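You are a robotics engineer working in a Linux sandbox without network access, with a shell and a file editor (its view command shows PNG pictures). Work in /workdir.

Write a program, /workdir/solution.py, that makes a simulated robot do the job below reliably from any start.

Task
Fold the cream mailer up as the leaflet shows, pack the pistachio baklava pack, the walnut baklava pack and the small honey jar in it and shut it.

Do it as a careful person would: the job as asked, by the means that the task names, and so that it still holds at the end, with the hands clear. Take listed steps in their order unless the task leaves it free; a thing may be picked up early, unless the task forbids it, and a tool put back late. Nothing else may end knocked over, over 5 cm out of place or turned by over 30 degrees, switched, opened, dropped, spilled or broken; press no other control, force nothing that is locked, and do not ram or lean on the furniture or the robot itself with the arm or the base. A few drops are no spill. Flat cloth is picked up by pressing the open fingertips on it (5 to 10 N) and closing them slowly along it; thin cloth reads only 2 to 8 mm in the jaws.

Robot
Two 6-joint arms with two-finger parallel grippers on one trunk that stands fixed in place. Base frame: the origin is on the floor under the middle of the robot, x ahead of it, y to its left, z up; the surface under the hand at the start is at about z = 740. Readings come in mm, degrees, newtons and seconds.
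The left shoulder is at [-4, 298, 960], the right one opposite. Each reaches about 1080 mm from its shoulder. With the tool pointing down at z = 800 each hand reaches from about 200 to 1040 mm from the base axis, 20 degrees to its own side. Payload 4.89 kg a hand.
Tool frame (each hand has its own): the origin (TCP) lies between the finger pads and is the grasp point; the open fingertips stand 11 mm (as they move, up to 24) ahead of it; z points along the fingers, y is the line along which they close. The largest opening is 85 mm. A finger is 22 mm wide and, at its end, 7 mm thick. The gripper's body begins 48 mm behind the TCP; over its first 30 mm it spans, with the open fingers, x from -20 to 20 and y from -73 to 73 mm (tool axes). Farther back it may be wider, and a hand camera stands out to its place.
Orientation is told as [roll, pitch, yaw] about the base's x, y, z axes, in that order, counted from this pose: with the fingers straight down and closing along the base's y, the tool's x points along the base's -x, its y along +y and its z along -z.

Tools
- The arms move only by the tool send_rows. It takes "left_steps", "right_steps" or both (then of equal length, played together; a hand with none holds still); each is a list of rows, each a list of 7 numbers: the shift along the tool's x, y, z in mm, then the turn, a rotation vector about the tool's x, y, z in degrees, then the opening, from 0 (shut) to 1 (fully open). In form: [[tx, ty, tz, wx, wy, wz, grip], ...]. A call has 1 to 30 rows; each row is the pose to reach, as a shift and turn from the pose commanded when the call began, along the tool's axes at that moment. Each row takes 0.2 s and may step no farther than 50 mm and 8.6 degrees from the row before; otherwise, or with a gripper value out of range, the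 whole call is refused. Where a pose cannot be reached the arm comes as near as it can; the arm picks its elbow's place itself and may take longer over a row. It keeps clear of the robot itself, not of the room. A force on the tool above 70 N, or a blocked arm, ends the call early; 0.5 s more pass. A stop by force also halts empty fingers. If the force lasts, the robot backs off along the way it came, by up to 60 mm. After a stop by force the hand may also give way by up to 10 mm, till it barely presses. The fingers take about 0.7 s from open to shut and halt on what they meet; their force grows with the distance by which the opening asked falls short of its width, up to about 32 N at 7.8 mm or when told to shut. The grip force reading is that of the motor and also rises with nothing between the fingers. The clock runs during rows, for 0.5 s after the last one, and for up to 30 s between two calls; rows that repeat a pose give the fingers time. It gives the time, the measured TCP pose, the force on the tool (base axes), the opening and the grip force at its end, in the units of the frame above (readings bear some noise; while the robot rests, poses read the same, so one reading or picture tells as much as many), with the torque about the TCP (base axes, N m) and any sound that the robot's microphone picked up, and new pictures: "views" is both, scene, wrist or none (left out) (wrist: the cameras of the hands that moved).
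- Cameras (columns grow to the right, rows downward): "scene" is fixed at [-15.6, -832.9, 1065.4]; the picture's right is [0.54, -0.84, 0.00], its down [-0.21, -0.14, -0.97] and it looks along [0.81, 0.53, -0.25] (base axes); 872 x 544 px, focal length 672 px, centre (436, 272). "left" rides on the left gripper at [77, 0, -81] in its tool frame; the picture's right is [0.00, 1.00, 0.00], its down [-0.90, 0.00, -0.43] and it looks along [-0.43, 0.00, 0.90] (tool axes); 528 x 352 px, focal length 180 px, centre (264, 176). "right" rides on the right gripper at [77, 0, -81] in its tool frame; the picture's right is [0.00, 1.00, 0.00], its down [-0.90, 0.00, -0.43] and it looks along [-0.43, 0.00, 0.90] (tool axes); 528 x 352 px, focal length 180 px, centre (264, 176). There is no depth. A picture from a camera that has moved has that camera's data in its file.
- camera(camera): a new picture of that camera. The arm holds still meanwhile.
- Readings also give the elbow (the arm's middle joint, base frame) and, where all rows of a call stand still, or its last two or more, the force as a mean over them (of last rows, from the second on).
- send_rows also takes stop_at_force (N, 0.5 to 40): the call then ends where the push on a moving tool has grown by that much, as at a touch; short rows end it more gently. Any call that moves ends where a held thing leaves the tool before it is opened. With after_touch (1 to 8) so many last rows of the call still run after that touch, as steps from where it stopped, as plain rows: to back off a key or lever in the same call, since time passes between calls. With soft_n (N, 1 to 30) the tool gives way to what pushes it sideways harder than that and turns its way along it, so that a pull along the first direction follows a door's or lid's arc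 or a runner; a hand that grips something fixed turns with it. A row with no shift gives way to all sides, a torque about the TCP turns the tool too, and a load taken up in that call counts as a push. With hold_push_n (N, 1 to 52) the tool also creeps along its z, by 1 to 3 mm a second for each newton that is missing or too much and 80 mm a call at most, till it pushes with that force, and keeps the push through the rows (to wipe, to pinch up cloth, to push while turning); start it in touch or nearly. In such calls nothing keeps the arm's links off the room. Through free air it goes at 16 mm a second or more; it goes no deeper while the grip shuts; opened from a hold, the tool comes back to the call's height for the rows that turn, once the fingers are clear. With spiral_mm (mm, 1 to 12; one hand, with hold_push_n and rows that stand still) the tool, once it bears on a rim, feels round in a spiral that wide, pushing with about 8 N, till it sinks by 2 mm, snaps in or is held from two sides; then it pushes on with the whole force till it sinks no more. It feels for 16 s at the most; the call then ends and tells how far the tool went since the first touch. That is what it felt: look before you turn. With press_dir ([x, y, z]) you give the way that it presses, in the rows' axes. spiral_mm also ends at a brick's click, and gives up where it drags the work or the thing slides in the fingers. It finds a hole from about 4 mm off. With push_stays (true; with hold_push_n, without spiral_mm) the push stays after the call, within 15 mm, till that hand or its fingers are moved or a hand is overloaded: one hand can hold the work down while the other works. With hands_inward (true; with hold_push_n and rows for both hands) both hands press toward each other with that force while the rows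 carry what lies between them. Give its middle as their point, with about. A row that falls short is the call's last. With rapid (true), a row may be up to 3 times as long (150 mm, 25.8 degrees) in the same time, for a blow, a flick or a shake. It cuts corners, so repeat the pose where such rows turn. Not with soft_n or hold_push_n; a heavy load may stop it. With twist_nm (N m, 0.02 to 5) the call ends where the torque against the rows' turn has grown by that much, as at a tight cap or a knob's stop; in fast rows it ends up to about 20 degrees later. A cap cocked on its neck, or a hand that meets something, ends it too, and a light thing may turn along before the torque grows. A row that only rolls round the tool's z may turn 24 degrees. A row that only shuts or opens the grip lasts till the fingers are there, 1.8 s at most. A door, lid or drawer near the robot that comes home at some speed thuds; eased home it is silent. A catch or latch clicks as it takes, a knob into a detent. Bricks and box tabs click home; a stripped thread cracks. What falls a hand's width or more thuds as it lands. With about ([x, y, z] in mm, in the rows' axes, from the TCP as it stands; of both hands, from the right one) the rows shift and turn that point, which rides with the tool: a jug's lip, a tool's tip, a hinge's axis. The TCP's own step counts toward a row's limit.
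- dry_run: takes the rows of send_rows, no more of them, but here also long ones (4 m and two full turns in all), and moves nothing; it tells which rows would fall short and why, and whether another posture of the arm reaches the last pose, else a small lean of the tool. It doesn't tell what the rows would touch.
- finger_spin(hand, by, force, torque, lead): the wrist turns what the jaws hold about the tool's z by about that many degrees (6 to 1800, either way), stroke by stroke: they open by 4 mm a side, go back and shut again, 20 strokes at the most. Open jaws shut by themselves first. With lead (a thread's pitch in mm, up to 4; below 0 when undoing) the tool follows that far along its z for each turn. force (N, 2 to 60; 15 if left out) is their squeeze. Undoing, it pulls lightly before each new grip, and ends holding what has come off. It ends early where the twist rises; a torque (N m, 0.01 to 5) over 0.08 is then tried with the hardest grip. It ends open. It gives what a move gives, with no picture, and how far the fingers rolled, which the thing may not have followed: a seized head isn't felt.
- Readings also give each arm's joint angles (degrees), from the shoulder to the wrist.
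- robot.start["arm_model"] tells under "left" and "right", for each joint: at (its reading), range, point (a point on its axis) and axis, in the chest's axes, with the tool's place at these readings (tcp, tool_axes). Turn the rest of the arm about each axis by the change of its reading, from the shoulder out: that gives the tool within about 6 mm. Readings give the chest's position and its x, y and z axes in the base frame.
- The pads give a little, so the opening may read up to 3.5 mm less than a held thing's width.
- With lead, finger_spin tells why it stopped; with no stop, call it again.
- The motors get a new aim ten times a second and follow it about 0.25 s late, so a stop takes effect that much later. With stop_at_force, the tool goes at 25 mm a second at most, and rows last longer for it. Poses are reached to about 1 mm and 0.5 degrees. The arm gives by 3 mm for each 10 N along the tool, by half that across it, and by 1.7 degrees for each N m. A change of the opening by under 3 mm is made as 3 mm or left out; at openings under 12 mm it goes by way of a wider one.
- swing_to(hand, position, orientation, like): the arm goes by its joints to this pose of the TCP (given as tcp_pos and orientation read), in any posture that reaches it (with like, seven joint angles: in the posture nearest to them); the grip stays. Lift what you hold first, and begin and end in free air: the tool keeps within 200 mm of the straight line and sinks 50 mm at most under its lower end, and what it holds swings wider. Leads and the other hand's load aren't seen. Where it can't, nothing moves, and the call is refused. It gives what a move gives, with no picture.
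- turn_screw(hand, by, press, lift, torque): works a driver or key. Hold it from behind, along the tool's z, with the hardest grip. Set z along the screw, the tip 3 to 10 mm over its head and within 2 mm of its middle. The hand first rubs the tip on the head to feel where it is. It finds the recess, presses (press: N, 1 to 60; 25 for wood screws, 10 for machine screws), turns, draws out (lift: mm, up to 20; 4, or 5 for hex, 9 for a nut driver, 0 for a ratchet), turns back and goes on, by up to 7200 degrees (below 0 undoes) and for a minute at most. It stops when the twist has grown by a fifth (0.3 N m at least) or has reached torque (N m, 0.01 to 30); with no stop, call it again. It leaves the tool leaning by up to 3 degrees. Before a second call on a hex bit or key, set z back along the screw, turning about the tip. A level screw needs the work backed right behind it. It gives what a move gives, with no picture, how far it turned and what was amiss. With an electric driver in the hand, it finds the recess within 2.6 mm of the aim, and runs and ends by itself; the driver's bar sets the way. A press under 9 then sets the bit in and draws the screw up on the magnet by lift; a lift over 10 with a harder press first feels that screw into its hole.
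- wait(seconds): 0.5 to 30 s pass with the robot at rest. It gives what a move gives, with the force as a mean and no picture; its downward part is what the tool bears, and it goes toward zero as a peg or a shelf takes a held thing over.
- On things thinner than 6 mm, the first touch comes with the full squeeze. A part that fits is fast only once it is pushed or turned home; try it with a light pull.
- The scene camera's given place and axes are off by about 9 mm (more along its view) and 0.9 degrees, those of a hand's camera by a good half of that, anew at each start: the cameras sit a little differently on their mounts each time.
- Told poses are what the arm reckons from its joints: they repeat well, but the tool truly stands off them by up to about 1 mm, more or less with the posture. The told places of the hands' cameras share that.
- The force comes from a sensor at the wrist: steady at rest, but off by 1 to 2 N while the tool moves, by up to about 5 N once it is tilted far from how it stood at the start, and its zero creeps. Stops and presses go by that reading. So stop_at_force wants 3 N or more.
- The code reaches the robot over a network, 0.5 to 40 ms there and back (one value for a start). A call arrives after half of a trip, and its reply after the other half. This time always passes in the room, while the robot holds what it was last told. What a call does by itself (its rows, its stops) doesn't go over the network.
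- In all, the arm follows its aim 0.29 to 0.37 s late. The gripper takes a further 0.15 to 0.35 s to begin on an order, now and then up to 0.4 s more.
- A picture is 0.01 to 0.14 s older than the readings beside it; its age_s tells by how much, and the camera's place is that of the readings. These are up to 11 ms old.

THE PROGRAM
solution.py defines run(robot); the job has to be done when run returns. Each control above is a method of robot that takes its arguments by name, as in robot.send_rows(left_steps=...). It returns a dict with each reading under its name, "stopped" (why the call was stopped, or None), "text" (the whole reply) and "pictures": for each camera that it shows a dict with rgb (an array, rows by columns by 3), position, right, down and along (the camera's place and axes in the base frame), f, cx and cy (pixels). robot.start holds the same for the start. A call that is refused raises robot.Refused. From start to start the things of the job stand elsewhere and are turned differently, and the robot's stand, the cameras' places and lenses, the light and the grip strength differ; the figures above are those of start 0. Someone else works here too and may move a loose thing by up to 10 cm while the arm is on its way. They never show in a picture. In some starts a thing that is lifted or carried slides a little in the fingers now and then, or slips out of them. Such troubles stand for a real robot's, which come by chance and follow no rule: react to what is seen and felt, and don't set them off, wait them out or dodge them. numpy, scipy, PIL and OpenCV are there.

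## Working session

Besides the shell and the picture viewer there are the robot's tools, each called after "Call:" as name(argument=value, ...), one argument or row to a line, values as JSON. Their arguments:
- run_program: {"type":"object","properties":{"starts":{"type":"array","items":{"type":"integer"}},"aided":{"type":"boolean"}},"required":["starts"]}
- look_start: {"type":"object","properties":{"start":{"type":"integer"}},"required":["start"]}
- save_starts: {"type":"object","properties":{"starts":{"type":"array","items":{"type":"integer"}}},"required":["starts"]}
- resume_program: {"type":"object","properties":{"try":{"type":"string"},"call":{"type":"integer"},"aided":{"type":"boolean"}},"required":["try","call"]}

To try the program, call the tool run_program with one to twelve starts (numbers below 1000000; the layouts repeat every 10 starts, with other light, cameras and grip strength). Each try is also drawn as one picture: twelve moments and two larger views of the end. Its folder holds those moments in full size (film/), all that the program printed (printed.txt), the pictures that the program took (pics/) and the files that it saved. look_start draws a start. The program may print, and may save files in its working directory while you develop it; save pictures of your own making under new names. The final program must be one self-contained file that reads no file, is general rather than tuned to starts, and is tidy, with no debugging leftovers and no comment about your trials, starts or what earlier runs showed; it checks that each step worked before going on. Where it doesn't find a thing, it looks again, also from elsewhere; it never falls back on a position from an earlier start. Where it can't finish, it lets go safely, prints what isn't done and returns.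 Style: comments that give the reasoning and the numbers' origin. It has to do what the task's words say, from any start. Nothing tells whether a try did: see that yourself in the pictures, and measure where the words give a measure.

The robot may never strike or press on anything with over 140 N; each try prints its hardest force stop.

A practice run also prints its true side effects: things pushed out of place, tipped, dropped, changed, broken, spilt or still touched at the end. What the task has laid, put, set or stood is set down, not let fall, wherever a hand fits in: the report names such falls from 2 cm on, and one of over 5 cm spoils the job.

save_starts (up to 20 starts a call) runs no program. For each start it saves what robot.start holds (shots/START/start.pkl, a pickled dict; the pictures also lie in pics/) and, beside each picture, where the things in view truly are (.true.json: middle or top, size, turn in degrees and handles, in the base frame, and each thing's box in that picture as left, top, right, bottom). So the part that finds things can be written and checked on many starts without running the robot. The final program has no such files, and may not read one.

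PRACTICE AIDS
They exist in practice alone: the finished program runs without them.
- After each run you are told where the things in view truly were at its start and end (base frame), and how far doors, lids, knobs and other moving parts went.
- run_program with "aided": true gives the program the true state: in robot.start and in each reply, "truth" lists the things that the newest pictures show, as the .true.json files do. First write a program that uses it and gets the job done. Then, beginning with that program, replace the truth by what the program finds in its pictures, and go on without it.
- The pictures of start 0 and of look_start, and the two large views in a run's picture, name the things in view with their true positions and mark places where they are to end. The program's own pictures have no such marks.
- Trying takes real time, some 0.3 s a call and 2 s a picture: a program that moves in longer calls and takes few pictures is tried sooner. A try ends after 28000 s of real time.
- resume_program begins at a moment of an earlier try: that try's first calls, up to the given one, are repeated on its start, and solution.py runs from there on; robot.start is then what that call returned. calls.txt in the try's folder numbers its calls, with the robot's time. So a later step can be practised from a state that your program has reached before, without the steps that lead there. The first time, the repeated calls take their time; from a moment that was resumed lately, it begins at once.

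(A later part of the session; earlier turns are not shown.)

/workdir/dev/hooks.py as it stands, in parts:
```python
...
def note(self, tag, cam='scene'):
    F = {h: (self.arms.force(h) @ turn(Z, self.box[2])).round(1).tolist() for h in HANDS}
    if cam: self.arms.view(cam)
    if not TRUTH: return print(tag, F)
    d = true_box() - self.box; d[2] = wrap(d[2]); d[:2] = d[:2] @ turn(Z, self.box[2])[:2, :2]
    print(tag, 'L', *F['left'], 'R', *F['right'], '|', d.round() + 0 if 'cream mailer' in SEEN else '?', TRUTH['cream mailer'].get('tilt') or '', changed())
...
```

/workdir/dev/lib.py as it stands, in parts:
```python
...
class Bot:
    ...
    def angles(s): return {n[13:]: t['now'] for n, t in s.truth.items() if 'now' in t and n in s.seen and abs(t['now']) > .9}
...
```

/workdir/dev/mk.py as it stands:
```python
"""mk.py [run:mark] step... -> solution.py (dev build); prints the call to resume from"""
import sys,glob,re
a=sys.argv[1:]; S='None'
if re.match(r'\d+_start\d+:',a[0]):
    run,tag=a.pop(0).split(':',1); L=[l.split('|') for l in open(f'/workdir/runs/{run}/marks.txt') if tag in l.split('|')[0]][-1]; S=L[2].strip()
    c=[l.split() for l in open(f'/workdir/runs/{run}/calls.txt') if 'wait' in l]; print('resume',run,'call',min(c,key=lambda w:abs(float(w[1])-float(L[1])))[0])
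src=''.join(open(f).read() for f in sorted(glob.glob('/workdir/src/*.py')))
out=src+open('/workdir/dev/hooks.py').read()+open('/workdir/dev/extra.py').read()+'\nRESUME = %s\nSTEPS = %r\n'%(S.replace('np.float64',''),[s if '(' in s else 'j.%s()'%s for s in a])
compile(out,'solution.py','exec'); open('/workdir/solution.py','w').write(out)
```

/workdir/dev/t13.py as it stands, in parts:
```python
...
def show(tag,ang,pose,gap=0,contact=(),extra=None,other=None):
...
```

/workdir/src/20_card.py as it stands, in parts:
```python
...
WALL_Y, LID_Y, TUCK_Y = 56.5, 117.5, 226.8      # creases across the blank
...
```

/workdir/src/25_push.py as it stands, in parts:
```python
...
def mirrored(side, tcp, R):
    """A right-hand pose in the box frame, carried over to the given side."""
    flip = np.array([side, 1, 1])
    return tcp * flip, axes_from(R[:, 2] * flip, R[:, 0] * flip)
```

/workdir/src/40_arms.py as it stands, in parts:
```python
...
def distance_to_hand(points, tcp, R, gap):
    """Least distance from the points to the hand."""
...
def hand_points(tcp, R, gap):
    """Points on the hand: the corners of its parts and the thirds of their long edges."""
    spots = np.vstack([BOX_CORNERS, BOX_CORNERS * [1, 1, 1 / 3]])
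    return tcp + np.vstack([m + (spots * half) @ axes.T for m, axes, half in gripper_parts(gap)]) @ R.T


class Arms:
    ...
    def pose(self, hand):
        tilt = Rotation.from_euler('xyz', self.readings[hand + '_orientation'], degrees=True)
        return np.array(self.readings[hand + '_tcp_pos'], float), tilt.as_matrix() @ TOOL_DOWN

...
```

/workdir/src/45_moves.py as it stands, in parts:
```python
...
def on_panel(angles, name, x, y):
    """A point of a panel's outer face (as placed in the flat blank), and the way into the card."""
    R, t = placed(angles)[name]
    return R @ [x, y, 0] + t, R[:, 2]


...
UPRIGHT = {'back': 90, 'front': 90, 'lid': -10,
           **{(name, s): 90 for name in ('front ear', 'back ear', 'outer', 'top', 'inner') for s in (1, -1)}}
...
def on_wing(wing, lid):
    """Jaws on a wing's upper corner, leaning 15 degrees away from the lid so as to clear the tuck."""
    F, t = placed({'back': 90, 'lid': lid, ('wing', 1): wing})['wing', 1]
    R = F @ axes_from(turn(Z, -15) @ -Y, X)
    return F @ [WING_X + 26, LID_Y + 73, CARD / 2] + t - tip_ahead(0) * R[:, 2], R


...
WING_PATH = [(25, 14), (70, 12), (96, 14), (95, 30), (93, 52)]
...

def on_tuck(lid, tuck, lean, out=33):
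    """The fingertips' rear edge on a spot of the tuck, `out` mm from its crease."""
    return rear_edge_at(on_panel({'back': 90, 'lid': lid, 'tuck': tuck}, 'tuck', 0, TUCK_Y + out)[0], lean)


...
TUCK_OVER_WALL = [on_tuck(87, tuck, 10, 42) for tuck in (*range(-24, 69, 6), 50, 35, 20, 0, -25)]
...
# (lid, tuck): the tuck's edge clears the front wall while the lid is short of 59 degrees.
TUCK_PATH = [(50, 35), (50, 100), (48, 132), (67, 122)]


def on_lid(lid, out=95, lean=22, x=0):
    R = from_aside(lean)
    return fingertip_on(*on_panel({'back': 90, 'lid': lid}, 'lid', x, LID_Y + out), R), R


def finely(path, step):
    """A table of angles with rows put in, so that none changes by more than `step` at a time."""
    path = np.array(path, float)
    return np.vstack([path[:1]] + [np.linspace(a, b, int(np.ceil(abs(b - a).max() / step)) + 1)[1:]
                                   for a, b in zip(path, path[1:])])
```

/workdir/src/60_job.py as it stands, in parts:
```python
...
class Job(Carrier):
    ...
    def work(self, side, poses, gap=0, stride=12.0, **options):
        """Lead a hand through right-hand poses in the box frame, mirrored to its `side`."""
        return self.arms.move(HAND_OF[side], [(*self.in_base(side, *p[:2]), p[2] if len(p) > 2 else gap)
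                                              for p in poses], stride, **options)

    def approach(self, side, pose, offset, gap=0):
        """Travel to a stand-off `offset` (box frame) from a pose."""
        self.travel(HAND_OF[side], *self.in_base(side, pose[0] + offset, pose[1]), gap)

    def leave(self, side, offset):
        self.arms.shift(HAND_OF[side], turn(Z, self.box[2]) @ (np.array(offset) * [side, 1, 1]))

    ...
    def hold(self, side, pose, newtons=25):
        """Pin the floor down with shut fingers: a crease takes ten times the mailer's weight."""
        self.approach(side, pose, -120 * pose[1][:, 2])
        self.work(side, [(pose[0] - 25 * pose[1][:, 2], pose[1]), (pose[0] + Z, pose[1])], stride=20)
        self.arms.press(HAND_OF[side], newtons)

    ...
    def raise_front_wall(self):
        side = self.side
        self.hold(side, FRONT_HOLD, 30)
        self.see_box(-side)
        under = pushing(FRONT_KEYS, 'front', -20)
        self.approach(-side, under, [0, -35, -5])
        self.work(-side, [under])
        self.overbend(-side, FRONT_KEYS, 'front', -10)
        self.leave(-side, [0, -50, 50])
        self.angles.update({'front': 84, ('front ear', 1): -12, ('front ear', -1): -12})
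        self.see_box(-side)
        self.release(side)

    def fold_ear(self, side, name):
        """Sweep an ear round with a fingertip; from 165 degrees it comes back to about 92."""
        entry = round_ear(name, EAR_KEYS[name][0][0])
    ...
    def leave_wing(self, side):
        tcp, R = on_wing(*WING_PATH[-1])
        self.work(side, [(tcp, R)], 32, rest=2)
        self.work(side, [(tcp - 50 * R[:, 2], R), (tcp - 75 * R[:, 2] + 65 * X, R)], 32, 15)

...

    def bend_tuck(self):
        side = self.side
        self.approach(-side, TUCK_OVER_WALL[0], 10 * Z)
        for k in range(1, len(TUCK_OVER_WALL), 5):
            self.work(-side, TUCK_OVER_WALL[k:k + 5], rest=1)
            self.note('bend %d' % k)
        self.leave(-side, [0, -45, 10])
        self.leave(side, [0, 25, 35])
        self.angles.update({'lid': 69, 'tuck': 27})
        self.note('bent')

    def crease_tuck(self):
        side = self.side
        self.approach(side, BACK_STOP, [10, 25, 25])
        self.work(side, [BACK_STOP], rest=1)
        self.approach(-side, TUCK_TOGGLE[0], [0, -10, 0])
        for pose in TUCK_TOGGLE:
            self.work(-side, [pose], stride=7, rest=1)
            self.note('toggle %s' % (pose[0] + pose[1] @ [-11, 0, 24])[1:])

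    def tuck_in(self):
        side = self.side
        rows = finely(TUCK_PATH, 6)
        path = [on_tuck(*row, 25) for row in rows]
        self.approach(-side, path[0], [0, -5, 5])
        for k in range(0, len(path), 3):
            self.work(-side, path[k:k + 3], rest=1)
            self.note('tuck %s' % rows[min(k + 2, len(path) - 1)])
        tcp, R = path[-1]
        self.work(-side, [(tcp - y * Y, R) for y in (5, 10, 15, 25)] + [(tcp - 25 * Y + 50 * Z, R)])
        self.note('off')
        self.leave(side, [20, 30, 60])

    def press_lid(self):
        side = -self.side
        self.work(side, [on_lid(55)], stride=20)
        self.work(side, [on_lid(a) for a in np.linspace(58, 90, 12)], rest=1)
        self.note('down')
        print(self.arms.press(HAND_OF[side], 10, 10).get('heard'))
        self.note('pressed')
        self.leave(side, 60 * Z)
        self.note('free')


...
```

```bash
cd /workdir; cat src/50_scene.py src/55_carry.py dev/hooks.py dev/load.py
```

```text
# ---------------------------------------------------------------- knowing the scene, getting about

def panel_points(corners):
    low, high = corners.min(0), corners.max(0)
    grid = np.stack(np.meshgrid(*(np.arange(a + 5, b, 10) for a, b in zip(low, high))), -1).reshape(-1, 2)
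    points = np.vstack([corners, along_outline(corners, 6)[0], grid[depth_in(corners, grid) > 3]])
    return np.c_[points, np.full(len(points), CARD / 2)]


PANEL_POINTS = {name: panel_points(panel[3]) for name, panel in PANELS.items()}


def card_points(angles):
    frames = placed(angles)
    return np.vstack([points @ frames[name][0].T + frames[name][1] for name, points in PANEL_POINTS.items()])


def thing_points(name, pose):
    shape = THINGS[name][0]
    rim = along_outline(convex(shape[:, :2]), 8)[0]
    return on_table(pose, prism(np.vstack([rim, rim / 2]), shape[:, 2].max()))


def arm_room(hand, pose, obstacles):
    return min(obstacles.query(arm_points(hand, *pose), distance_upper_bound=200)[0].min(), 200) - ARM_RADIUS


class Scene:
    """What is known of the table, the mailer and the things, and how the hands get about in it."""

    def __init__(self, robot):
        self.arms = Arms(robot)
        self.box = None         # the mailer's pose
        self.angles = {}        # its creases; none listed lie flat
        self.edge = None        # a pose on the table's edge
        self.things = {}        # name: pose, while it stands on the table
        self.surveyed = []      # views of the table before anything was moved

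    def in_base(self, side, tcp, R, box=None):
        """Base-frame pose of a right-hand pose in the box frame, mirrored to `side`."""
        box = self.box if box is None else box
        tcp, R = mirrored(side, tcp, R)
        return on_table(box, tcp), turn(Z, box[2]) @ R

    def standing(self, card=None, without=None):
        """Points on the things and on the mailer (or on `card` in its stead)."""
        if card is None:
            card = [] if self.box is None else on_table(self.box, card_points(self.angles))
        return np.vstack([np.reshape(card, (-1, 3))] + [thing_points(name, pose) for name, pose in self.things.items()
                                                        if name != without])

    def clearance(self, hand, pose, gap, obstacles):
        """Room round the hand, its load and its arm at a pose; below 0 where the arm cannot reach it."""
        points, rooms = hand_points(*pose, gap), [arm_room(hand, pose, obstacles)]
        if self.arms.load[hand] is not None:
            load = pose[0] + self.arms.load[hand] @ pose[1].T
            points, rooms = np.vstack([points, load]), rooms + [obstacles.query(load)[0].min()]
        over = points[:, 2] - TABLE
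        if self.edge is not None:
            over = np.maximum(over, -relative(self.edge, points)[:, 1])
        return min(*rooms, distance_to_hand(obstacles.data, *pose, gap), over.min(), 4 * spare_reach(hand, *pose))

    def travel(self, hand, tcp, R, gap):
        """Take a hand to a pose by the shortest of some detours that keeps it clear."""
        arms, other = self.arms, OTHER[hand]
        obstacles = cKDTree(np.vstack([self.standing(), hand_points(*arms.pose(other), arms.opening[other])]))
        start, end = arms.aim[hand], (tcp, R)
        gaps = {arms.opening[hand], gap}

        def room(poses):
            return min(self.clearance(hand, pose, g, obstacles) for pose in poses for g in gaps)

        def eased(pose, up, back):
            homeward = unit((SHOULDER[hand] - pose[0]) * [1, 1, 0])
            return pose[0] + up * Z + back * homeward, pose[1]

        wanted = min(25, room([start, end]) - 2)
        best = (-1e9, None)
        for up, back in ((0, 0), (50, 0), (30, 60), (110, 30), (60, 140), (190, 70), (150, 200), (280, 130)):
            corners = [eased(start, up, back), eased(end, up, back), end] if up else [end]
            poses = [p for a, b in zip([start] + corners, corners) for p in blend(hand, a, b, 18)]
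            best = max(best, (room(poses), corners), key=lambda b: b[0])
            if best[0] >= wanted:
                break
        if best[0] < min(wanted, 2):
            raise Trouble(f'the {hand} hand finds no free way')
        way = [(*corner, gap) for corner in best[1]]
        for _ in range(2):
            arms.fly(hand, way, rest=2)
            if norm(arms.pose(hand)[0] - tcp) < 3:
                return
            way = way[-1:]
        raise Trouble(f'the {hand} hand does not get where it should')

    def look(self, hand, target, distance=330, tilt=0, spin=0):
        """A hand camera's view of a point, in the part of the picture that the fingers leave free."""
        toward = unit([-0.27, 0, 1])
        while True:
            tcp = target + 250 * Z
            for _ in range(3):
                R = with_spin(hand, tcp, leaning(target - SHOULDER[hand], tilt), spin)
                tcp = target - R @ (CAMERA_MOUNT + distance * toward)
            if stretch(hand, tcp, R) < FULL_STRETCH - 30 or tilt > 55:
                break
            tilt += 4
        self.travel(hand, tcp, R, 85)
        return self.arms.view(hand)

    def park(self, hand):
        """Out of the other hand's way: short of the box, to the arm's own side and high up."""
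        middle = on_table(self.box, np.zeros(3))
        ahead = unit((middle - SHOULDER[hand]) * [1, 1, 0])
        outward = np.cross(Z, ahead) * np.sign(SHOULDER[hand][1])
        tcp = middle - 250 * ahead + 110 * outward + 290 * Z
        self.travel(hand, tcp, with_spin(hand, tcp, leaning(ahead, 10), 0), 85)

    def near_hand(self, point):
        return min(HANDS, key=lambda hand: norm(point[:2] - SHOULDER[hand][:2]))

    # ------------------------------------------------------------ the first survey

    def spot_blank(self):
        """A rough pose of the flat blank: from the pictures at hand, else by looking about."""
        views = [self.arms.view(c, p) for c, p in self.arms.robot.start['pictures'].items()]
        spots = [np.array([x, y, TABLE]) for x in (700, 900) for y in (0, -350, 350)]
        while True:
            pose, match = max(map(search_blank, views), key=lambda found: found[1])
            if match > 0.42:        # clutter alone matches up to 0.35
                return pose
            if not spots:
                raise Trouble('the flat mailer is not to be seen')
            spot = spots.pop(0)
            views = [self.look(self.near_hand(spot), spot, 430)]

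    def see_blank(self, hand, distance=380, spin=0):
        """Look at the flat blank and note its pose; gives the view."""
        for attempt in range(4):
            view = self.look(hand, on_table(self.box, 60 * Y), distance + 25 * attempt, 0, spin - 30 * attempt)
            pose, agreed = fit_blank(view, self.box)
            if agreed < 0.6:
                pose, agreed = fit_blank(view, search_blank(view)[0])
            if agreed > 0.4:
                self.box = pose
                return view
        raise Trouble('the flat mailer is lost from sight')

    def survey(self):
        """Find the blank, true both hand cameras up on it, then find the edge and the things."""
        self.box = self.spot_blank()
        near = self.near_hand(self.box)
        seen = self.surveyed
        for hand in (OTHER[near], near):
            self.park(OTHER[hand])
            for _ in range(3):      # views that disagree mean that the blank was moved meanwhile
                views, poses = [], []
                for distance, spin in ((340, -65), (400, 0), (340, 65)):
                    views.append(self.see_blank(hand, distance, spin))
                    poses.append(self.box)
                fix, pose, misfit = calibrate(views, poses)
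                if misfit < 0.45:
                    break
            else:
                raise Trouble(f'the {hand} camera gives no steady view of the mailer')
            self.arms.fix[hand], self.box = fix, pose
            seen += views
        self.edge = find_table_edge(seen, self.box)
        if self.edge is None:
            raise Trouble("the table's edge is not to be seen")
        for name in THINGS:
            self.find(name, seen)

    def find(self, name, views=()):
        """Note a thing's pose: from the given views, else by looking along the table."""
        here = relative(self.edge, on_table(self.box, np.zeros(3)))[0]
        likely = 1 if name == JAR else -1
        spots = [on_table(self.edge, [here + side * x, y, 0])
                 for x, y in ((300, 150), (330, 330), (480, 150)) for side in (likely, -likely)]
        if name in self.things:
            spots.insert(0, on_table(self.things.pop(name), np.zeros(3)))
        while True:
            fits = [f for f in (find_thing(view, name, self.edge) for view in views) if f]
            if fits:
                self.things[name] = max(fits, key=lambda f: f[1])[0]
                return self.things[name]
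            if not spots:
                raise Trouble(f'the {name} is not to be seen')
            spot = spots.pop(0)
            hand = self.near_hand(spot)
            self.park(OTHER[hand])
            views = [self.look(hand, spot, 330, 15)]


# ---------------------------------------------------------------- carrying things

TILTS = (0, 10, 20, 28, 35)     # leaning adds reach; beyond 35 degrees the hand meets the front wall
STAND_OFF = 100                 # from here a thing shows whole between the open fingers


def best_way(there, back):
    """(margin, hand, hand pose at one place, at the other) for the hand and tilt that suit both best."""
    return max(((min(there[key][0], back[key][0]) - 0.3 * key[1], key[0], there[key][1], back[key][1])
                for key in there if key in back), key=first)


class Carrier(Scene):
    """Picking things up and setting them down."""

    def margin(self, hand, pose, obstacles):
        """How well a gripping pose suits the arm, in mm; the fingers' own room counts fivefold."""
        tcp, R = pose
        margin = min(spare_reach(hand, tcp, R), spare_reach(hand, tcp + 90 * Z, R), 160 - abs(spin_of(hand, tcp, R)), 70)
        if margin > 0 and obstacles is not None:
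            margin = min(margin, arm_room(hand, pose, obstacles), 5 * distance_to_hand(obstacles.data, *pose, 64))
        return margin - 0.02 * abs(spin_of(hand, tcp, R))

    def ways(self, name, poses, tilts, level=0.0, obstacles=None):
        """(hand, tilt): (margin, hand pose), for the best of some poses."""
        return {(hand, tilt): max(((self.margin(hand, grip, obstacles), grip)
                                   for grip in (holding(name, pose, tilt, level) for pose in poses)), key=first)
                for hand in HANDS for tilt in tilts}

    def ways_on_table(self, name, pose, card=None):
        yaws = range(0, 360, 30) if name == JAR else (90, 270)      # a pack fits the jaws only across
        return self.ways(name, [pose + [0, 0, yaw] for yaw in yaws], TILTS, 0, cKDTree(self.standing(card, name)))

    def ways_in_box(self, name, box, side):
        """Packs go in lengthwise from front to back, leaning away from the lid; the jar is held across."""
        x, yaws, tilts = (JAR_X, (90, 270), TILTS[:2]) if name == JAR else (PACK_PLACES[name][0], (0,), TILTS)
        spot = on_table(box, [side * x, 0, 0])[:2]
        return self.ways(name, [np.r_[spot, box[2] + yaw] for yaw in yaws], tilts, CARD)

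    def bare(self, points):
        """Whether the survey's pictures show nothing but table at these points."""
        for view in sorted(self.surveyed, key=lambda view: norm(view.eye - points.mean(0))):
            if view.shows(view.project(points), 2).all():
                return looks_like_table(view, points, self.edge)
        return False

    def draw_aside(self, name, goal):
        """Slide a thing that cannot be gripped to where it can, with the fingertips on its top."""
        pose, height = self.things[name], THINGS[name][0][:, 2].max()
        obstacles = cKDTree(self.standing(without=name))
        shifts = [np.r_[turn(Z, a)[:2, 0] * d, 0] for d in (40, 75, 110, 150, 200) for a in range(0, 360, 30)]

        def free(shift):
            swept = np.vstack([thing_points(name, pose + u * shift) for u in (0.4, 0.7, 1)])
            return obstacles.query(swept)[0].min() > 10 and relative(self.edge, swept)[:, 1].min() > 10

        margin, shift = max(((min(best_way(self.ways_on_table(name, pose + shift), goal)[0], 35) - 0.03 * norm(shift), shift)
                             for shift in shifts if free(shift)), key=first, default=(-1, None))
        top, options = on_table(pose, height * Z), []
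        for hand in HANDS:
            for lean, spin in product((10, 25, 40, 55), (0, 90, -90)):
                R = with_spin(hand, top, leaning(top - SHOULDER[hand], lean), spin)
                tcp = fingertip_on(top, -Z, R)
                if margin > 0:
                    room = min(self.clearance(hand, (tcp + by, R), 0, obstacles) for by in (0 * Z, 40 * Z, shift))
                    options.append((min(room, 20) - 0.05 * lean, hand, tcp, R))
        room, hand, tcp, R = max(options, key=first, default=(-1, None, None, None))
        if room < 0:
            raise Trouble(f'the {name} is out of reach')
        print('  draw', name, hand, shift, margin, room)
        self.park(OTHER[hand])
        self.travel(hand, tcp + 35 * Z, R, 0)
        self.arms.move(hand, [(tcp + 2 * Z, R)], 15)
        self.arms.press(hand, 5)
        self.arms.move(hand, [(self.arms.aim[hand][0] + shift, R)], 8, 2, hold_push_n=5, press_dir=(R.T @ -Z).tolist())
        self.arms.shift(hand, 40 * Z)
        self.things[name] = pose + shift
        self.find(name)

    def holds(self, hand, name):
        return -6 < self.arms.gap(hand) - WIDTH[name] < 4

    def pick_up(self, name, goal):
        """Grip a thing and lift it; gives the hand, and its pose for setting the thing down."""
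        arms = self.arms
        for _ in range(6):
            margin, hand, (tcp, R), place = best_way(self.ways_on_table(name, self.things[name]), goal)
            print('  pick', name, hand, margin, R[:, 2])
            if margin < -4:
                self.draw_aside(name, goal)
                continue
            self.park(OTHER[hand])
            self.travel(hand, tcp - STAND_OFF * R[:, 2], R, 85)
            before, seen = self.things[name], find_thing(arms.view(hand), name, self.edge)
            if seen is None:
                self.find(name)
                continue
            self.things[name] = pose = seen[0]
            change = np.r_[pose[:2] - before[:2], 0 if name == JAR else wrap(pose[2] - before[2], 180)]
            print('  seen', seen, change)
            if norm(change) > 10:       # moved meanwhile: the grip has to be chosen anew
                continue
            tcp = on_table(before * [1, 1, 0] + change, relative(before * [1, 1, 0], tcp))
            R = turn(Z, change[2]) @ R
            if arms.move(hand, [(tcp - 45 * R[:, 2], R, 64)], 25)['stopped'] is None \
                    and arms.move(hand, [(tcp, R)], 5, stop_at_force=8)['stopped'] is None:
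                arms.move(hand, [(tcp, R, WIDTH[name] - 6)], rest=3)
                print('  gap', arms.gap(hand), arms.readings[hand + '_finger_force'])
                if self.holds(hand, name):
                    arms.load[hand] = (thing_points(name, pose) - tcp) @ R
                    arms.move(hand, [(tcp + 8 * Z, R), (tcp + 45 * Z, R)], 12, rest=2)
                    if self.holds(hand, name):
                        del self.things[name]
                        return hand, place
            self.let_go(hand, 64)
            self.find(name)
        raise Trouble(f'the {name} cannot be picked up')

    def let_go(self, hand, gap):
        self.arms.load[hand] = None
        self.arms.move(hand, [(*self.arms.aim[hand], gap)], rest=2)
        self.arms.shift(hand, 75 * Z)

    def set_down(self, hand, name, tcp, R, over):
        """Carry a thing to `over` mm above its place and lower it till it stands; False if it slipped out."""
        arms = self.arms
        self.travel(hand, tcp + over * Z, R, arms.opening[hand])
        if self.holds(hand, name):
            arms.move(hand, [(tcp + 22 * Z, R)], 12)
        if self.holds(hand, name):
            arms.move(hand, [(tcp - 3 * Z, R)], 4, stop_at_force=4)
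            print('  down', arms.pose(hand)[0] - tcp, arms.force(hand))
        held = self.holds(hand, name)
        self.let_go(hand, WIDTH[name] + 7)
        return held


# ======== dev hooks
import pickle
np.set_printoptions(precision=1, suppress=True, linewidth=200)
TRUTH = {}; SEEN = set(); KEEP = []
_take = Arms.take
def take(self, reply):
    if reply.get('truth'):
        SEEN.clear()
        for t in reply['truth']: TRUTH[t['name']] = t; SEEN.add(t['name'])
    extra = [l for l in reply.get('text', '').split('\n') if l and not l.startswith(('left', 'right', 't:', 'chest', 'stops so', 'age', 'pict', 'taken'))]
    if extra and 'push' not in ' '.join(extra)[:60]: print('   !', ' / '.join(extra)[:230])
    return _take(self, reply)
Arms.take = take
def key_of(n):
    w = n[13:].split(); s = {'left': -1, 'right': 1}.get(w[0])
    if s: return {'front ear': 'front ear', 'back ear': 'back ear', 'outer wall': 'outer', 'wall top': 'top', 'inner wall': 'inner', 'lid wing': 'wing'}[' '.join(w[1:])], s
    return w[0]
def short(k): return k if isinstance(k, str) else ''.join(w[0] for w in k[0].split()) + 'LR'[k[1] > 0]
def true_angles(seen=True): return {key_of(n): t['now'] for n, t in TRUTH.items() if 'now' in t and (n in SEEN or not seen)}
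def true_box():
    m = TRUTH['cream mailer']; return np.array([*m['centre'][:2], m['yaw']], float)
LAST = {}
def changed():
    c = {k: a for k, a in true_angles().items() if abs(a - LAST.get(k, 0)) > 0.9}; LAST.update(c)
    return ' '.join('%s=%.0f' % (short(k), a) for k, a in c.items())
def note(self, tag, cam='scene'):
    F = {h: (self.arms.force(h) @ turn(Z, self.box[2])).round(1).tolist() for h in HANDS}
    if cam: self.arms.view(cam)
    if not TRUTH: return print(tag, F)
    d = true_box() - self.box; d[2] = wrap(d[2]); d[:2] = d[:2] @ turn(Z, self.box[2])[:2, :2]
    print(tag, 'L', *F['left'], 'R', *F['right'], '|', d.round() + 0 if 'cream mailer' in SEEN else '?', TRUTH['cream mailer'].get('tilt') or '', changed())
Job.note = note
def state(job): return repr({'box': job.box.round(2).tolist(), 'angles': job.angles, 'edge': job.edge.round(2).tolist(), 'side': job.side, 'things': {n: p.round(1).tolist() for n, p in job.things.items()}, 'fix': {h: f.round(2).tolist() for h, f in job.arms.fix.items()}, 'places': [p.round(2).tolist() for p in (getattr(job, 'folding_place', job.box), getattr(job, 'packing_place', job.box))], 'opening': {h: float(g) for h, g in job.arms.opening.items()}})
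def mark(job, tag):
    job.arms.take(job.arms.robot.wait(seconds=.5)); open('marks.txt', 'a').write('%s|%.1f|%s\n' % (tag, job.arms.readings['t'], state(job)))
def restore(job, S):
    job.box = np.array(S['box']); job.angles = S['angles']; job.edge = np.array(S['edge']); job.side = S['side']
    job.things = {n: np.array(p) for n, p in S['things'].items()}; job.arms.fix = {h: np.array(f) for h, f in S['fix'].items()}; job.arms.opening = S['opening']
    if 'places' in S: job.folding_place, job.packing_place = map(np.array, S['places'])
def run(robot):
    job = Job(robot)
    if RESUME: restore(job, RESUME)
    for step in STEPS:
        try: exec(step, globals(), {'j': job})
        except Trouble as e: print('TROUBLE', step, e); break
        mark(job, step)
    if KEEP: pickle.dump(KEEP, open('keep.pkl', 'wb'))
import glob,pickle,json,sys,time
exec(''.join(open(f).read() for f in sorted(glob.glob('/workdir/src/*.py'))))
np.set_printoptions(precision=1,suppress=True,linewidth=170)
def shot(s):
    th={}
    for f in glob.glob(f'/workdir/shots/{s}/pics/*.true.json'):
        for t in json.load(open(f))['things']: th[t['name']]=t
    return pickle.load(open(f'/workdir/shots/{s}/start.pkl','rb')),th
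def tp(t): return np.array([*t['centre'][:2],t['yaw']])
def dp(a,b): d=np.array(a,float)-b; d[2]=wrap(d[2]); return d
def hands_of(st): return {h:(np.array(st[h+'_tcp_pos']),Rotation.from_euler('xyz',st[h+'_orientation'],degrees=True).as_matrix()@TOOL_DOWN,st[h+'_finger_gap']) for h in HANDS}
from PIL import Image
def run_state(run): return eval(open(f'/workdir/runs/{run}/marks.txt').readlines()[-1].split('|')[2])
def run_view(f,fix=None,gap=85):
    d=json.load(open(f.replace('.png','.json'))); cam=f.split('_')[-1][:-4]
    d=d.get('camera',d) if not 'position' in d else d
    pic={k:np.array(d[k],float) for k in ('position','right','down','along')}; pic.update({k:d[k] for k in ('f','cx','cy')}); pic['rgb']=np.array(Image.open(f).convert('RGB'))
    hands={}
    if cam!='scene':
        a=np.radians(25.6); x=-np.cos(a)*pic['down']-np.sin(a)*pic['along']; R=axes_from(-np.sin(a)*pic['down']+np.cos(a)*pic['along'],x); hands[cam]=(pic['position']-R@CAMERA_MOUNT,R,gap)
    return View(cam,pic,hands,np.zeros(6) if fix is None else np.array(fix[cam]))
```

```bash
cd /workdir; cat runs/043_start8/printed.txt | cut -c1-150; cut -c1-60 runs/043_start8/marks.txt; sed -n 1,200p runs/040_start8/printed.txt | cut -c1-150 | head -30; cat dev/t13.py | head -16
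```

```text
on lid L 1.3 0.7 0.3 R -0.1 0.6 0.4 | [ 2. -5.  1.]  wL=88 wR=88 tL=94 tR=93 iR=87 oR=90 iL=85 lid=44 front=91 back=91
lowered L 1.0 0.5 0.1 R -0.3 -0.6 5.2 | [  2. -19.   0.]  wL=89 wR=89 lid=84
bend 1 L 0.0 1.0 1.4 R -0.4 -1.7 6.5 | [  2. -19.   0.]  lid=88 tuck=3
bend 6 L -2.2 -7.1 14.5 R 1.0 2.1 7.0 | [  2. -18.   0.]  lid=87 tuck=35
bend 11 L -2.2 -15.4 29.8 R 0.1 3.0 7.1 | [ 3. -7.  1.]  lid=86 tuck=55
bend 16 L -0.8 -0.3 -0.8 R 0.8 0.6 6.5 | [ 3. -7.  1.]  lid=87 tuck=25
bent L -0.2 0.6 -0.6 R -0.4 -0.6 -1.0 | [ 3. -7.  1.]  lid=68
toggle [-112.    78.1] L -0.6 -0.3 -0.2 R -0.9 0.3 -0.7 | [ 3. -7.  1.]  
toggle [-99.   78.1] L -0.8 -0.6 0.0 R -0.7 0.2 -0.7 | [3. 1. 0.]  
toggle [-87.   62.1] L -1.3 -5.7 0.8 R 0.2 4.9 -1.8 | [4. 3. 0.]  lid=65 tuck=50
toggle [-76.   58.1] L -1.9 -4.8 0.3 R -0.2 5.2 -1.7 | [4. 3. 0.]  lid=61 tuck=69
toggle [-64.   68.1] L -0.8 -3.7 -0.2 R -0.5 4.4 -1.2 | [4. 3. 0.]  lid=52 tuck=83
toggle [-34.   69.1] L -0.8 -3.0 -0.1 R -0.5 3.3 -0.9 | [4. 3. 0.]  wL=88 wR=88 oL=90 lid=42 tuck=116
toggle [-60.   82.1] L -0.8 -0.6 0.0 R -0.3 2.0 0.0 | [3. 2. 0.]  tuck=81
toggle [-80.   96.1] L -0.7 0.2 -0.5 R -1.0 0.3 -0.7 | [3. 2. 0.]  tuck=60
toggle [-95.  100.1] L -0.7 0.6 -0.3 R -1.2 0.2 -0.8 | [3. 2. 0.]  
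tuck [50.  46.8] L -0.4 0.3 0.2 R -0.8 0.3 -0.9 | [3. 2. 0.]  tuck=66
tuck [50.  64.5] L 0.1 -0.7 0.4 R -1.0 0.3 -0.8 | [3. 2. 0.]  lid=45 tuck=75
tuck [50.  82.3] L -0.0 -1.5 0.6 R -0.8 1.3 -0.9 | [3. 2. 0.]  tuck=86 back=90
tuck [ 50. 100.] L -0.2 -2.4 0.2 R -0.8 2.0 -0.9 | [3. 2. 0.]  lid=46 tuck=100
tuck [ 49. 116.] L -0.8 -2.7 0.8 R -0.8 3.1 -1.2 | [3. 2. 0.]  lid=44 tuck=111
tuck [ 48. 132.] L -1.0 -2.7 0.3 R -0.9 3.1 -1.3 | [3. 2. 0.]  lid=42 tuck=124
tuck [ 62.2 124.5] L -0.2 -1.4 1.4 R -0.8 3.0 -1.0 | [3. 2. 0.]  lid=56 tuck=118
tuck [ 67. 122.] L -0.8 -1.8 0.3 R -0.9 2.6 -1.0 | [3. 2. 0.]  lid=59 tuck=116
off L 0.0 0.4 -0.9 R -0.9 0.9 -1.2 | [3. 2. 0.]  tuck=67
down L -1.0 -0.4 5.6 R -1.0 -0.2 -0.8 | [ 4. 14.  0.]  wL=89 wR=89 lid=86 tuck=55 back=91
None
pressed L -1.4 -0.3 9.7 R -1.3 -0.3 -0.6 | [ 4. 14.  0.]  tuck=48
free L -0.3 0.2 -1.0 R -1.1 0.2 -0.9 | [ 4. 14.  0.]  lid=68 tuck=53
later L -0.4 0.1 -0.9 R -1.2 -0.2 -0.5 | [ 4. 14.  0.]  
j.lower_lid()|539.7|{'box': [738.0, -287.0, -100.0], 'angles
j.bend_tuck()|554.4|{'box': [738.0, -287.0, -100.0], 'angles
j.crease_tuck()|577.6|{'box': [738.0, -287.0, -100.0], 'angl
j.angles.update(true_angles())|578.7|{'box': [738.0, -287.0,
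j.tuck_in()|598.0|{'box': [738.0, -287.0, -100.0], 'angles':
j.press_lid()|608.0|{'box': [738.0, -287.0, -100.0], 'angles
j.arms.wait(5); j.note('later')|614.6|{'box': [738.0, -287.0
gripped 3.2 3.2 L 3.0 1.0 -0.5 R -3.3 0.1 -1.1 | [-1. -1.  1.] 2 wL=23 tL=94 lid=10 tR=93 oL=90 iL=85 wR=25 oR=90 iR=86 back=91
wings L -1.8 2.1 3.9 R 4.7 -1.6 -2.1 | [ 1. -4.  1.]  wL=92 lid=50 wR=95 front=91
lowered L -0.1 0.1 -1.0 R 0.5 -0.8 -2.2 | [-1. -3.  1.]  wL=88 lid=57 wR=88
tuck [65.7  0.  14. ] L -0.9 1.0 0.5 R -1.0 0.0 -0.9 | [-1. -3.  1.]  tuck=3 lid=68
tuck [81.7  0.  12.5] L -0.4 0.1 0.6 R -1.1 0.2 -0.6 | [-1. -3.  1.]  tuck=4 lid=82
tuck [87.2 11.1 12. ] L -0.3 0.5 2.2 R -1.0 0.0 -0.7 | [-1. -3.  1.]  tuck=7 lid=88
tuck [87.6 27.8 12. ] L -1.3 -2.6 6.3 R -1.1 -0.1 -0.8 | [-1. -3.  1.]  tuck=19
tuck [87.9 44.4 12. ] L -1.2 -2.5 8.1 R -0.8 0.3 -0.5 | [-1. -1.  1.]  tuck=37
tuck [86. 61. 15.] L -1.5 -5.0 8.1 R -1.5 2.0 -0.7 | [ 0.  3. -1.]  tuck=45 lid=87
tuck [81.  78.  20.3] L -0.7 -7.5 1.3 R -0.7 7.2 -0.7 | [ 1.  5. -1.]  tuck=51
tuck [70.7 93.7 26. ] L 0.2 -2.9 1.2 R -0.4 4.5 -0.4 | [ 1.  4. -1.]  tuck=29
tuck [ 56.3 102.7  28. ] L -0.5 0.3 -0.3 R -0.8 1.0 -0.6 | [ 0.  3. -1.]  tuck=24 lid=79
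tuck [ 45. 112.  28.] L 0.3 -0.9 0.7 R -1.2 0.9 -0.6 | [ 0.  3. -1.]  lid=72
tuck [ 45. 130.  28.] L -0.1 0.4 0.0 R -1.0 0.8 -0.5 | [ 0.  3. -1.]  lid=74
tuck [ 55.5 130.   28. ] L -0.6 0.7 1.2 R -0.9 0.1 -0.5 | [ 0.  3. -1.]  lid=82
tuck [ 66. 124.  28.] L -0.3 0.4 8.6 R -1.0 0.2 -0.4 | [ 0.  3. -1.]  lid=87
off L 0.0 0.3 -0.9 R -1.0 0.3 -0.5 | [ 0.  3. -1.]  lid=69
down L -0.5 -0.1 2.8 R -1.4 -0.3 -1.0 | [ 0.  3. -1.]  lid=87
None
pressed L -0.6 -0.3 9.1 R -1.2 -0.3 -0.9 | [ 0.  3. -1.]  tuck=20
free L -0.4 0.2 -0.9 R -0.9 -0.2 -0.8 | [ 0.  3. -1.]  lid=69
later L -0.1 0.4 -0.7 R -1.1 -0.2 -0.9 | [ 0.  3. -1.]  
exec(open('/workdir/dev/opt.py').read())
def show(tag,ang,pose,gap=0,contact=(),extra=None,other=None):
    P,names=cloud(ang)
    if extra is not None: P=np.vstack([P,extra]); names=names+['thing']*len(extra)
    keep=np.ones(len(P),bool)
    for c in contact: keep&=np.linalg.norm(P-c,axis=1)>30
    d=sdf(P[keep],pose[0],pose[1],gap)-1.5; N=[n for n,k in zip(names,keep) if k]
    best={}
    for i in range(len(d)):
        j=d[i].argmin(); k=(PN[i],N[j]); best[k]=min(best.get(k,99),d[i,j])
    allmin=sdf(P,pose[0],pose[1],gap).min()-1.5
    print(tag,'min %.1f |'%allmin,' '.join('%s/%s %.0f'%(a,b,v) for (a,b),v in sorted(best.items(),key=lambda t:t[1])[:3]), '' if other is None else 'other %.0f'%sdf(hand_points(*other),pose[0],pose[1],gap).min())
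def T(name,x,y,yaw=90): return thing_points(name,np.array([x,y,yaw]))-[0,0,TABLE-3]
def at(name,x,y,yaw,tilt):
    t,R=holding(name,np.array([x,y,yaw]),tilt,3); return t-TABLE*Z,R
if __name__=='__main__':
```

```bash
cd /workdir; python3 - <<'E'
import re
p='src/45_moves.py'; s=open(p).read()
s=s.replace("TUCK_PATH = [(50, 35), (50, 100), (48, 132), (67, 122)]","TUCK_PATH = [(42, 36), (43, 64), (53, 92), (55, 119), (71, 114)]")
s=s.replace("def on_tuck(lid, tuck, lean, out=33):","def on_tuck(lid, tuck, lean, out):")
s=s.replace('''def finely(path, step):''','''LID_HOLD = on_lid(88, 45, -5, 25)


def finely(path, step):''')
open(p,'w').write(s)
p='src/60_job.py'; s=open(p).read()
a=s.index("        side = self.side\n        self.leave_wing(side)"); b=s.index("    def bend_tuck")
s=s[:a]+'''        side = self.side
        self.leave_wing(-side)
        self.approach(-side, on_lid(48), [0, 12, 14])
        self.work(-side, [on_lid(48)], rest=1)
        self.leave_wing(side)
        self.note('on lid')
        self.work(-side, [on_lid(a) for a in range(52, 89, 4)], rest=1)
        self.angles['lid'] = 88
        self.note('down')
        self.hold(side, LID_HOLD, 7)
        self.leave(-side, 25 * Z)
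        self.note('lowered')

'''+s[b:]
s=s.replace("path = [on_tuck(*row, 25) for row in rows]","path = [on_tuck(*row, 25, 28) for row in rows]")
s=s.replace('''            self.note('toggle %s' % (pose[0] + pose[1] @ [-11, 0, 24])[1:])
''','''        self.angles.update({'lid': 42, 'tuck': 60})
        self.note('toggled')
''')
s=s.replace('''        self.work(side, [on_lid(55)], stride=20)
        self.work(side, [on_lid(a) for a in np.linspace(58, 90, 12)], rest=1)''','''        self.work(side, [on_lid(58)], stride=20)
        self.work(side, [on_lid(a) for a in np.linspace(61, 90, 12)], rest=1)''')
open(p,'w').write(s)
E
cat > dev/t23.py <<'E'
exec(open('/workdir/dev/t13.py').read().split("if __name__")[0])
ang={**UPRIGHT,('wing',1):88,('wing',-1):88}
far=mirrored(-1,*on_lid(88))
for back in (0,25,60,120):
    p=(LID_HOLD[0]-back*LID_HOLD[1][:,2],LID_HOLD[1])
    print(back,distance_to_hand(hand_points(*far,0),*p,0),distance_to_hand(hand_points(*p,0),*far,0))
for q in TUCK_OVER_WALL[::4]: print(distance_to_hand(hand_points(*mirrored(-1,*q),0),*LID_HOLD,0),end=' ')
print()
w=mirrored(1,*on_wing(*WING_PATH[-1])); f=mirrored(-1,*on_lid(48))
print('wing vs lid',distance_to_hand(hand_points(*f,0),*w,32),distance_to_hand(hand_points(*w,32),*f,0))
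for row in finely(TUCK_PATH,12):
    show(str(row),{**ang,'lid':row[0],'tuck':row[1]},on_tuck(*row,25,28),0,[on_panel({'back':90,'lid':row[0],'tuck':row[1]},'tuck',0,TUCK_Y+28)[0]])
E
python3 dev/t23.py; python3 dev/mk.py 040_start8:fold_wings lower_lid bend_tuck crease_tuck tuck_in press_lid "j.arms.wait(5); j.note('later')"
```

```text
0 0.0 0.0
25 21.37086728765108 21.531207113437915
60 35.87865822845978 36.09806339878124
120 60.584346804567396 60.58434680456739
27.75514696698792 36.603387341306 40.068812445938455 39.3892531268894 39.337256605525425 27.357226840006966 
wing vs lid 44.4686947291951 44.46869472919511
[42. 36.] min -5.5 | pad/tuck -1 back/tuck 1 link/tuck 17 
[42.3 45.3] min -5.2 | pad/tuck 2 back/tuck 3 link/tuck 21 
[42.7 54.7] min -4.4 | pad/tuck 4 back/tuck 5 link/tuck 25 
[43. 64.] min -3.5 | pad/tuck 5 back/tuck 6 link/tuck 30 
[46.3 73.3] min -1.5 | pad/tuck 6 back/tuck 7 link/tuck 34 
[49.7 82.7] min -1.1 | pad/tuck 9 back/tuck 11 inner/tuck 31 
[53. 92.] min -0.8 | pad/tuck 12 back/tuck 15 inner/tuck 26 
[ 53.7 101. ] min -0.5 | back/tuck 15 pad/tuck 16 inner/tuck 22 
[ 54.3 110. ] min -0.4 | back/tuck 15 inner/tuck 17 pad/tuck 17 
[ 55. 119.] min -0.2 | inner/tuck 12 pad/tuck 14 back/tuck 14 
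[ 63.  116.5] min -0.1 | inner/tuck 10 pad/lid 12 back/tuck 12 
[ 71. 114.] min -1.2 | inner/tuck 8 pad/lid 9 back/tuck 10 
resume 040_start8 call 257
```

```bash
cd /workdir; sed -i 's/def on_lid(lid, out=95, lean=22, x=0):/def on_lid(lid, out=95, lean=22, x=20):/; s/LID_HOLD = on_lid(88, 45, -5, 25)/LID_HOLD = on_lid(88, 45, -8, 25)/' src/45_moves.py; python3 dev/t23.py | head -6; python3 dev/mk.py 040_start8:fold_wings lower_lid bend_tuck crease_tuck tuck_in press_lid "j.arms.wait(5); j.note('later')"
```

```text
0 17.205327048349425 16.138248851655895
25 29.018518196675625 29.018518196675622
60 43.99366636516608 43.99366636516607
120 69.10992664830032 69.04501134296841
30.60971255855537 39.41799965742267 42.36716445609612 41.80480536566489 41.843715926913596 30.146053352611982 
wing vs lid 54.65197092338403 54.65197092338402
resume 040_start8 call 257
```

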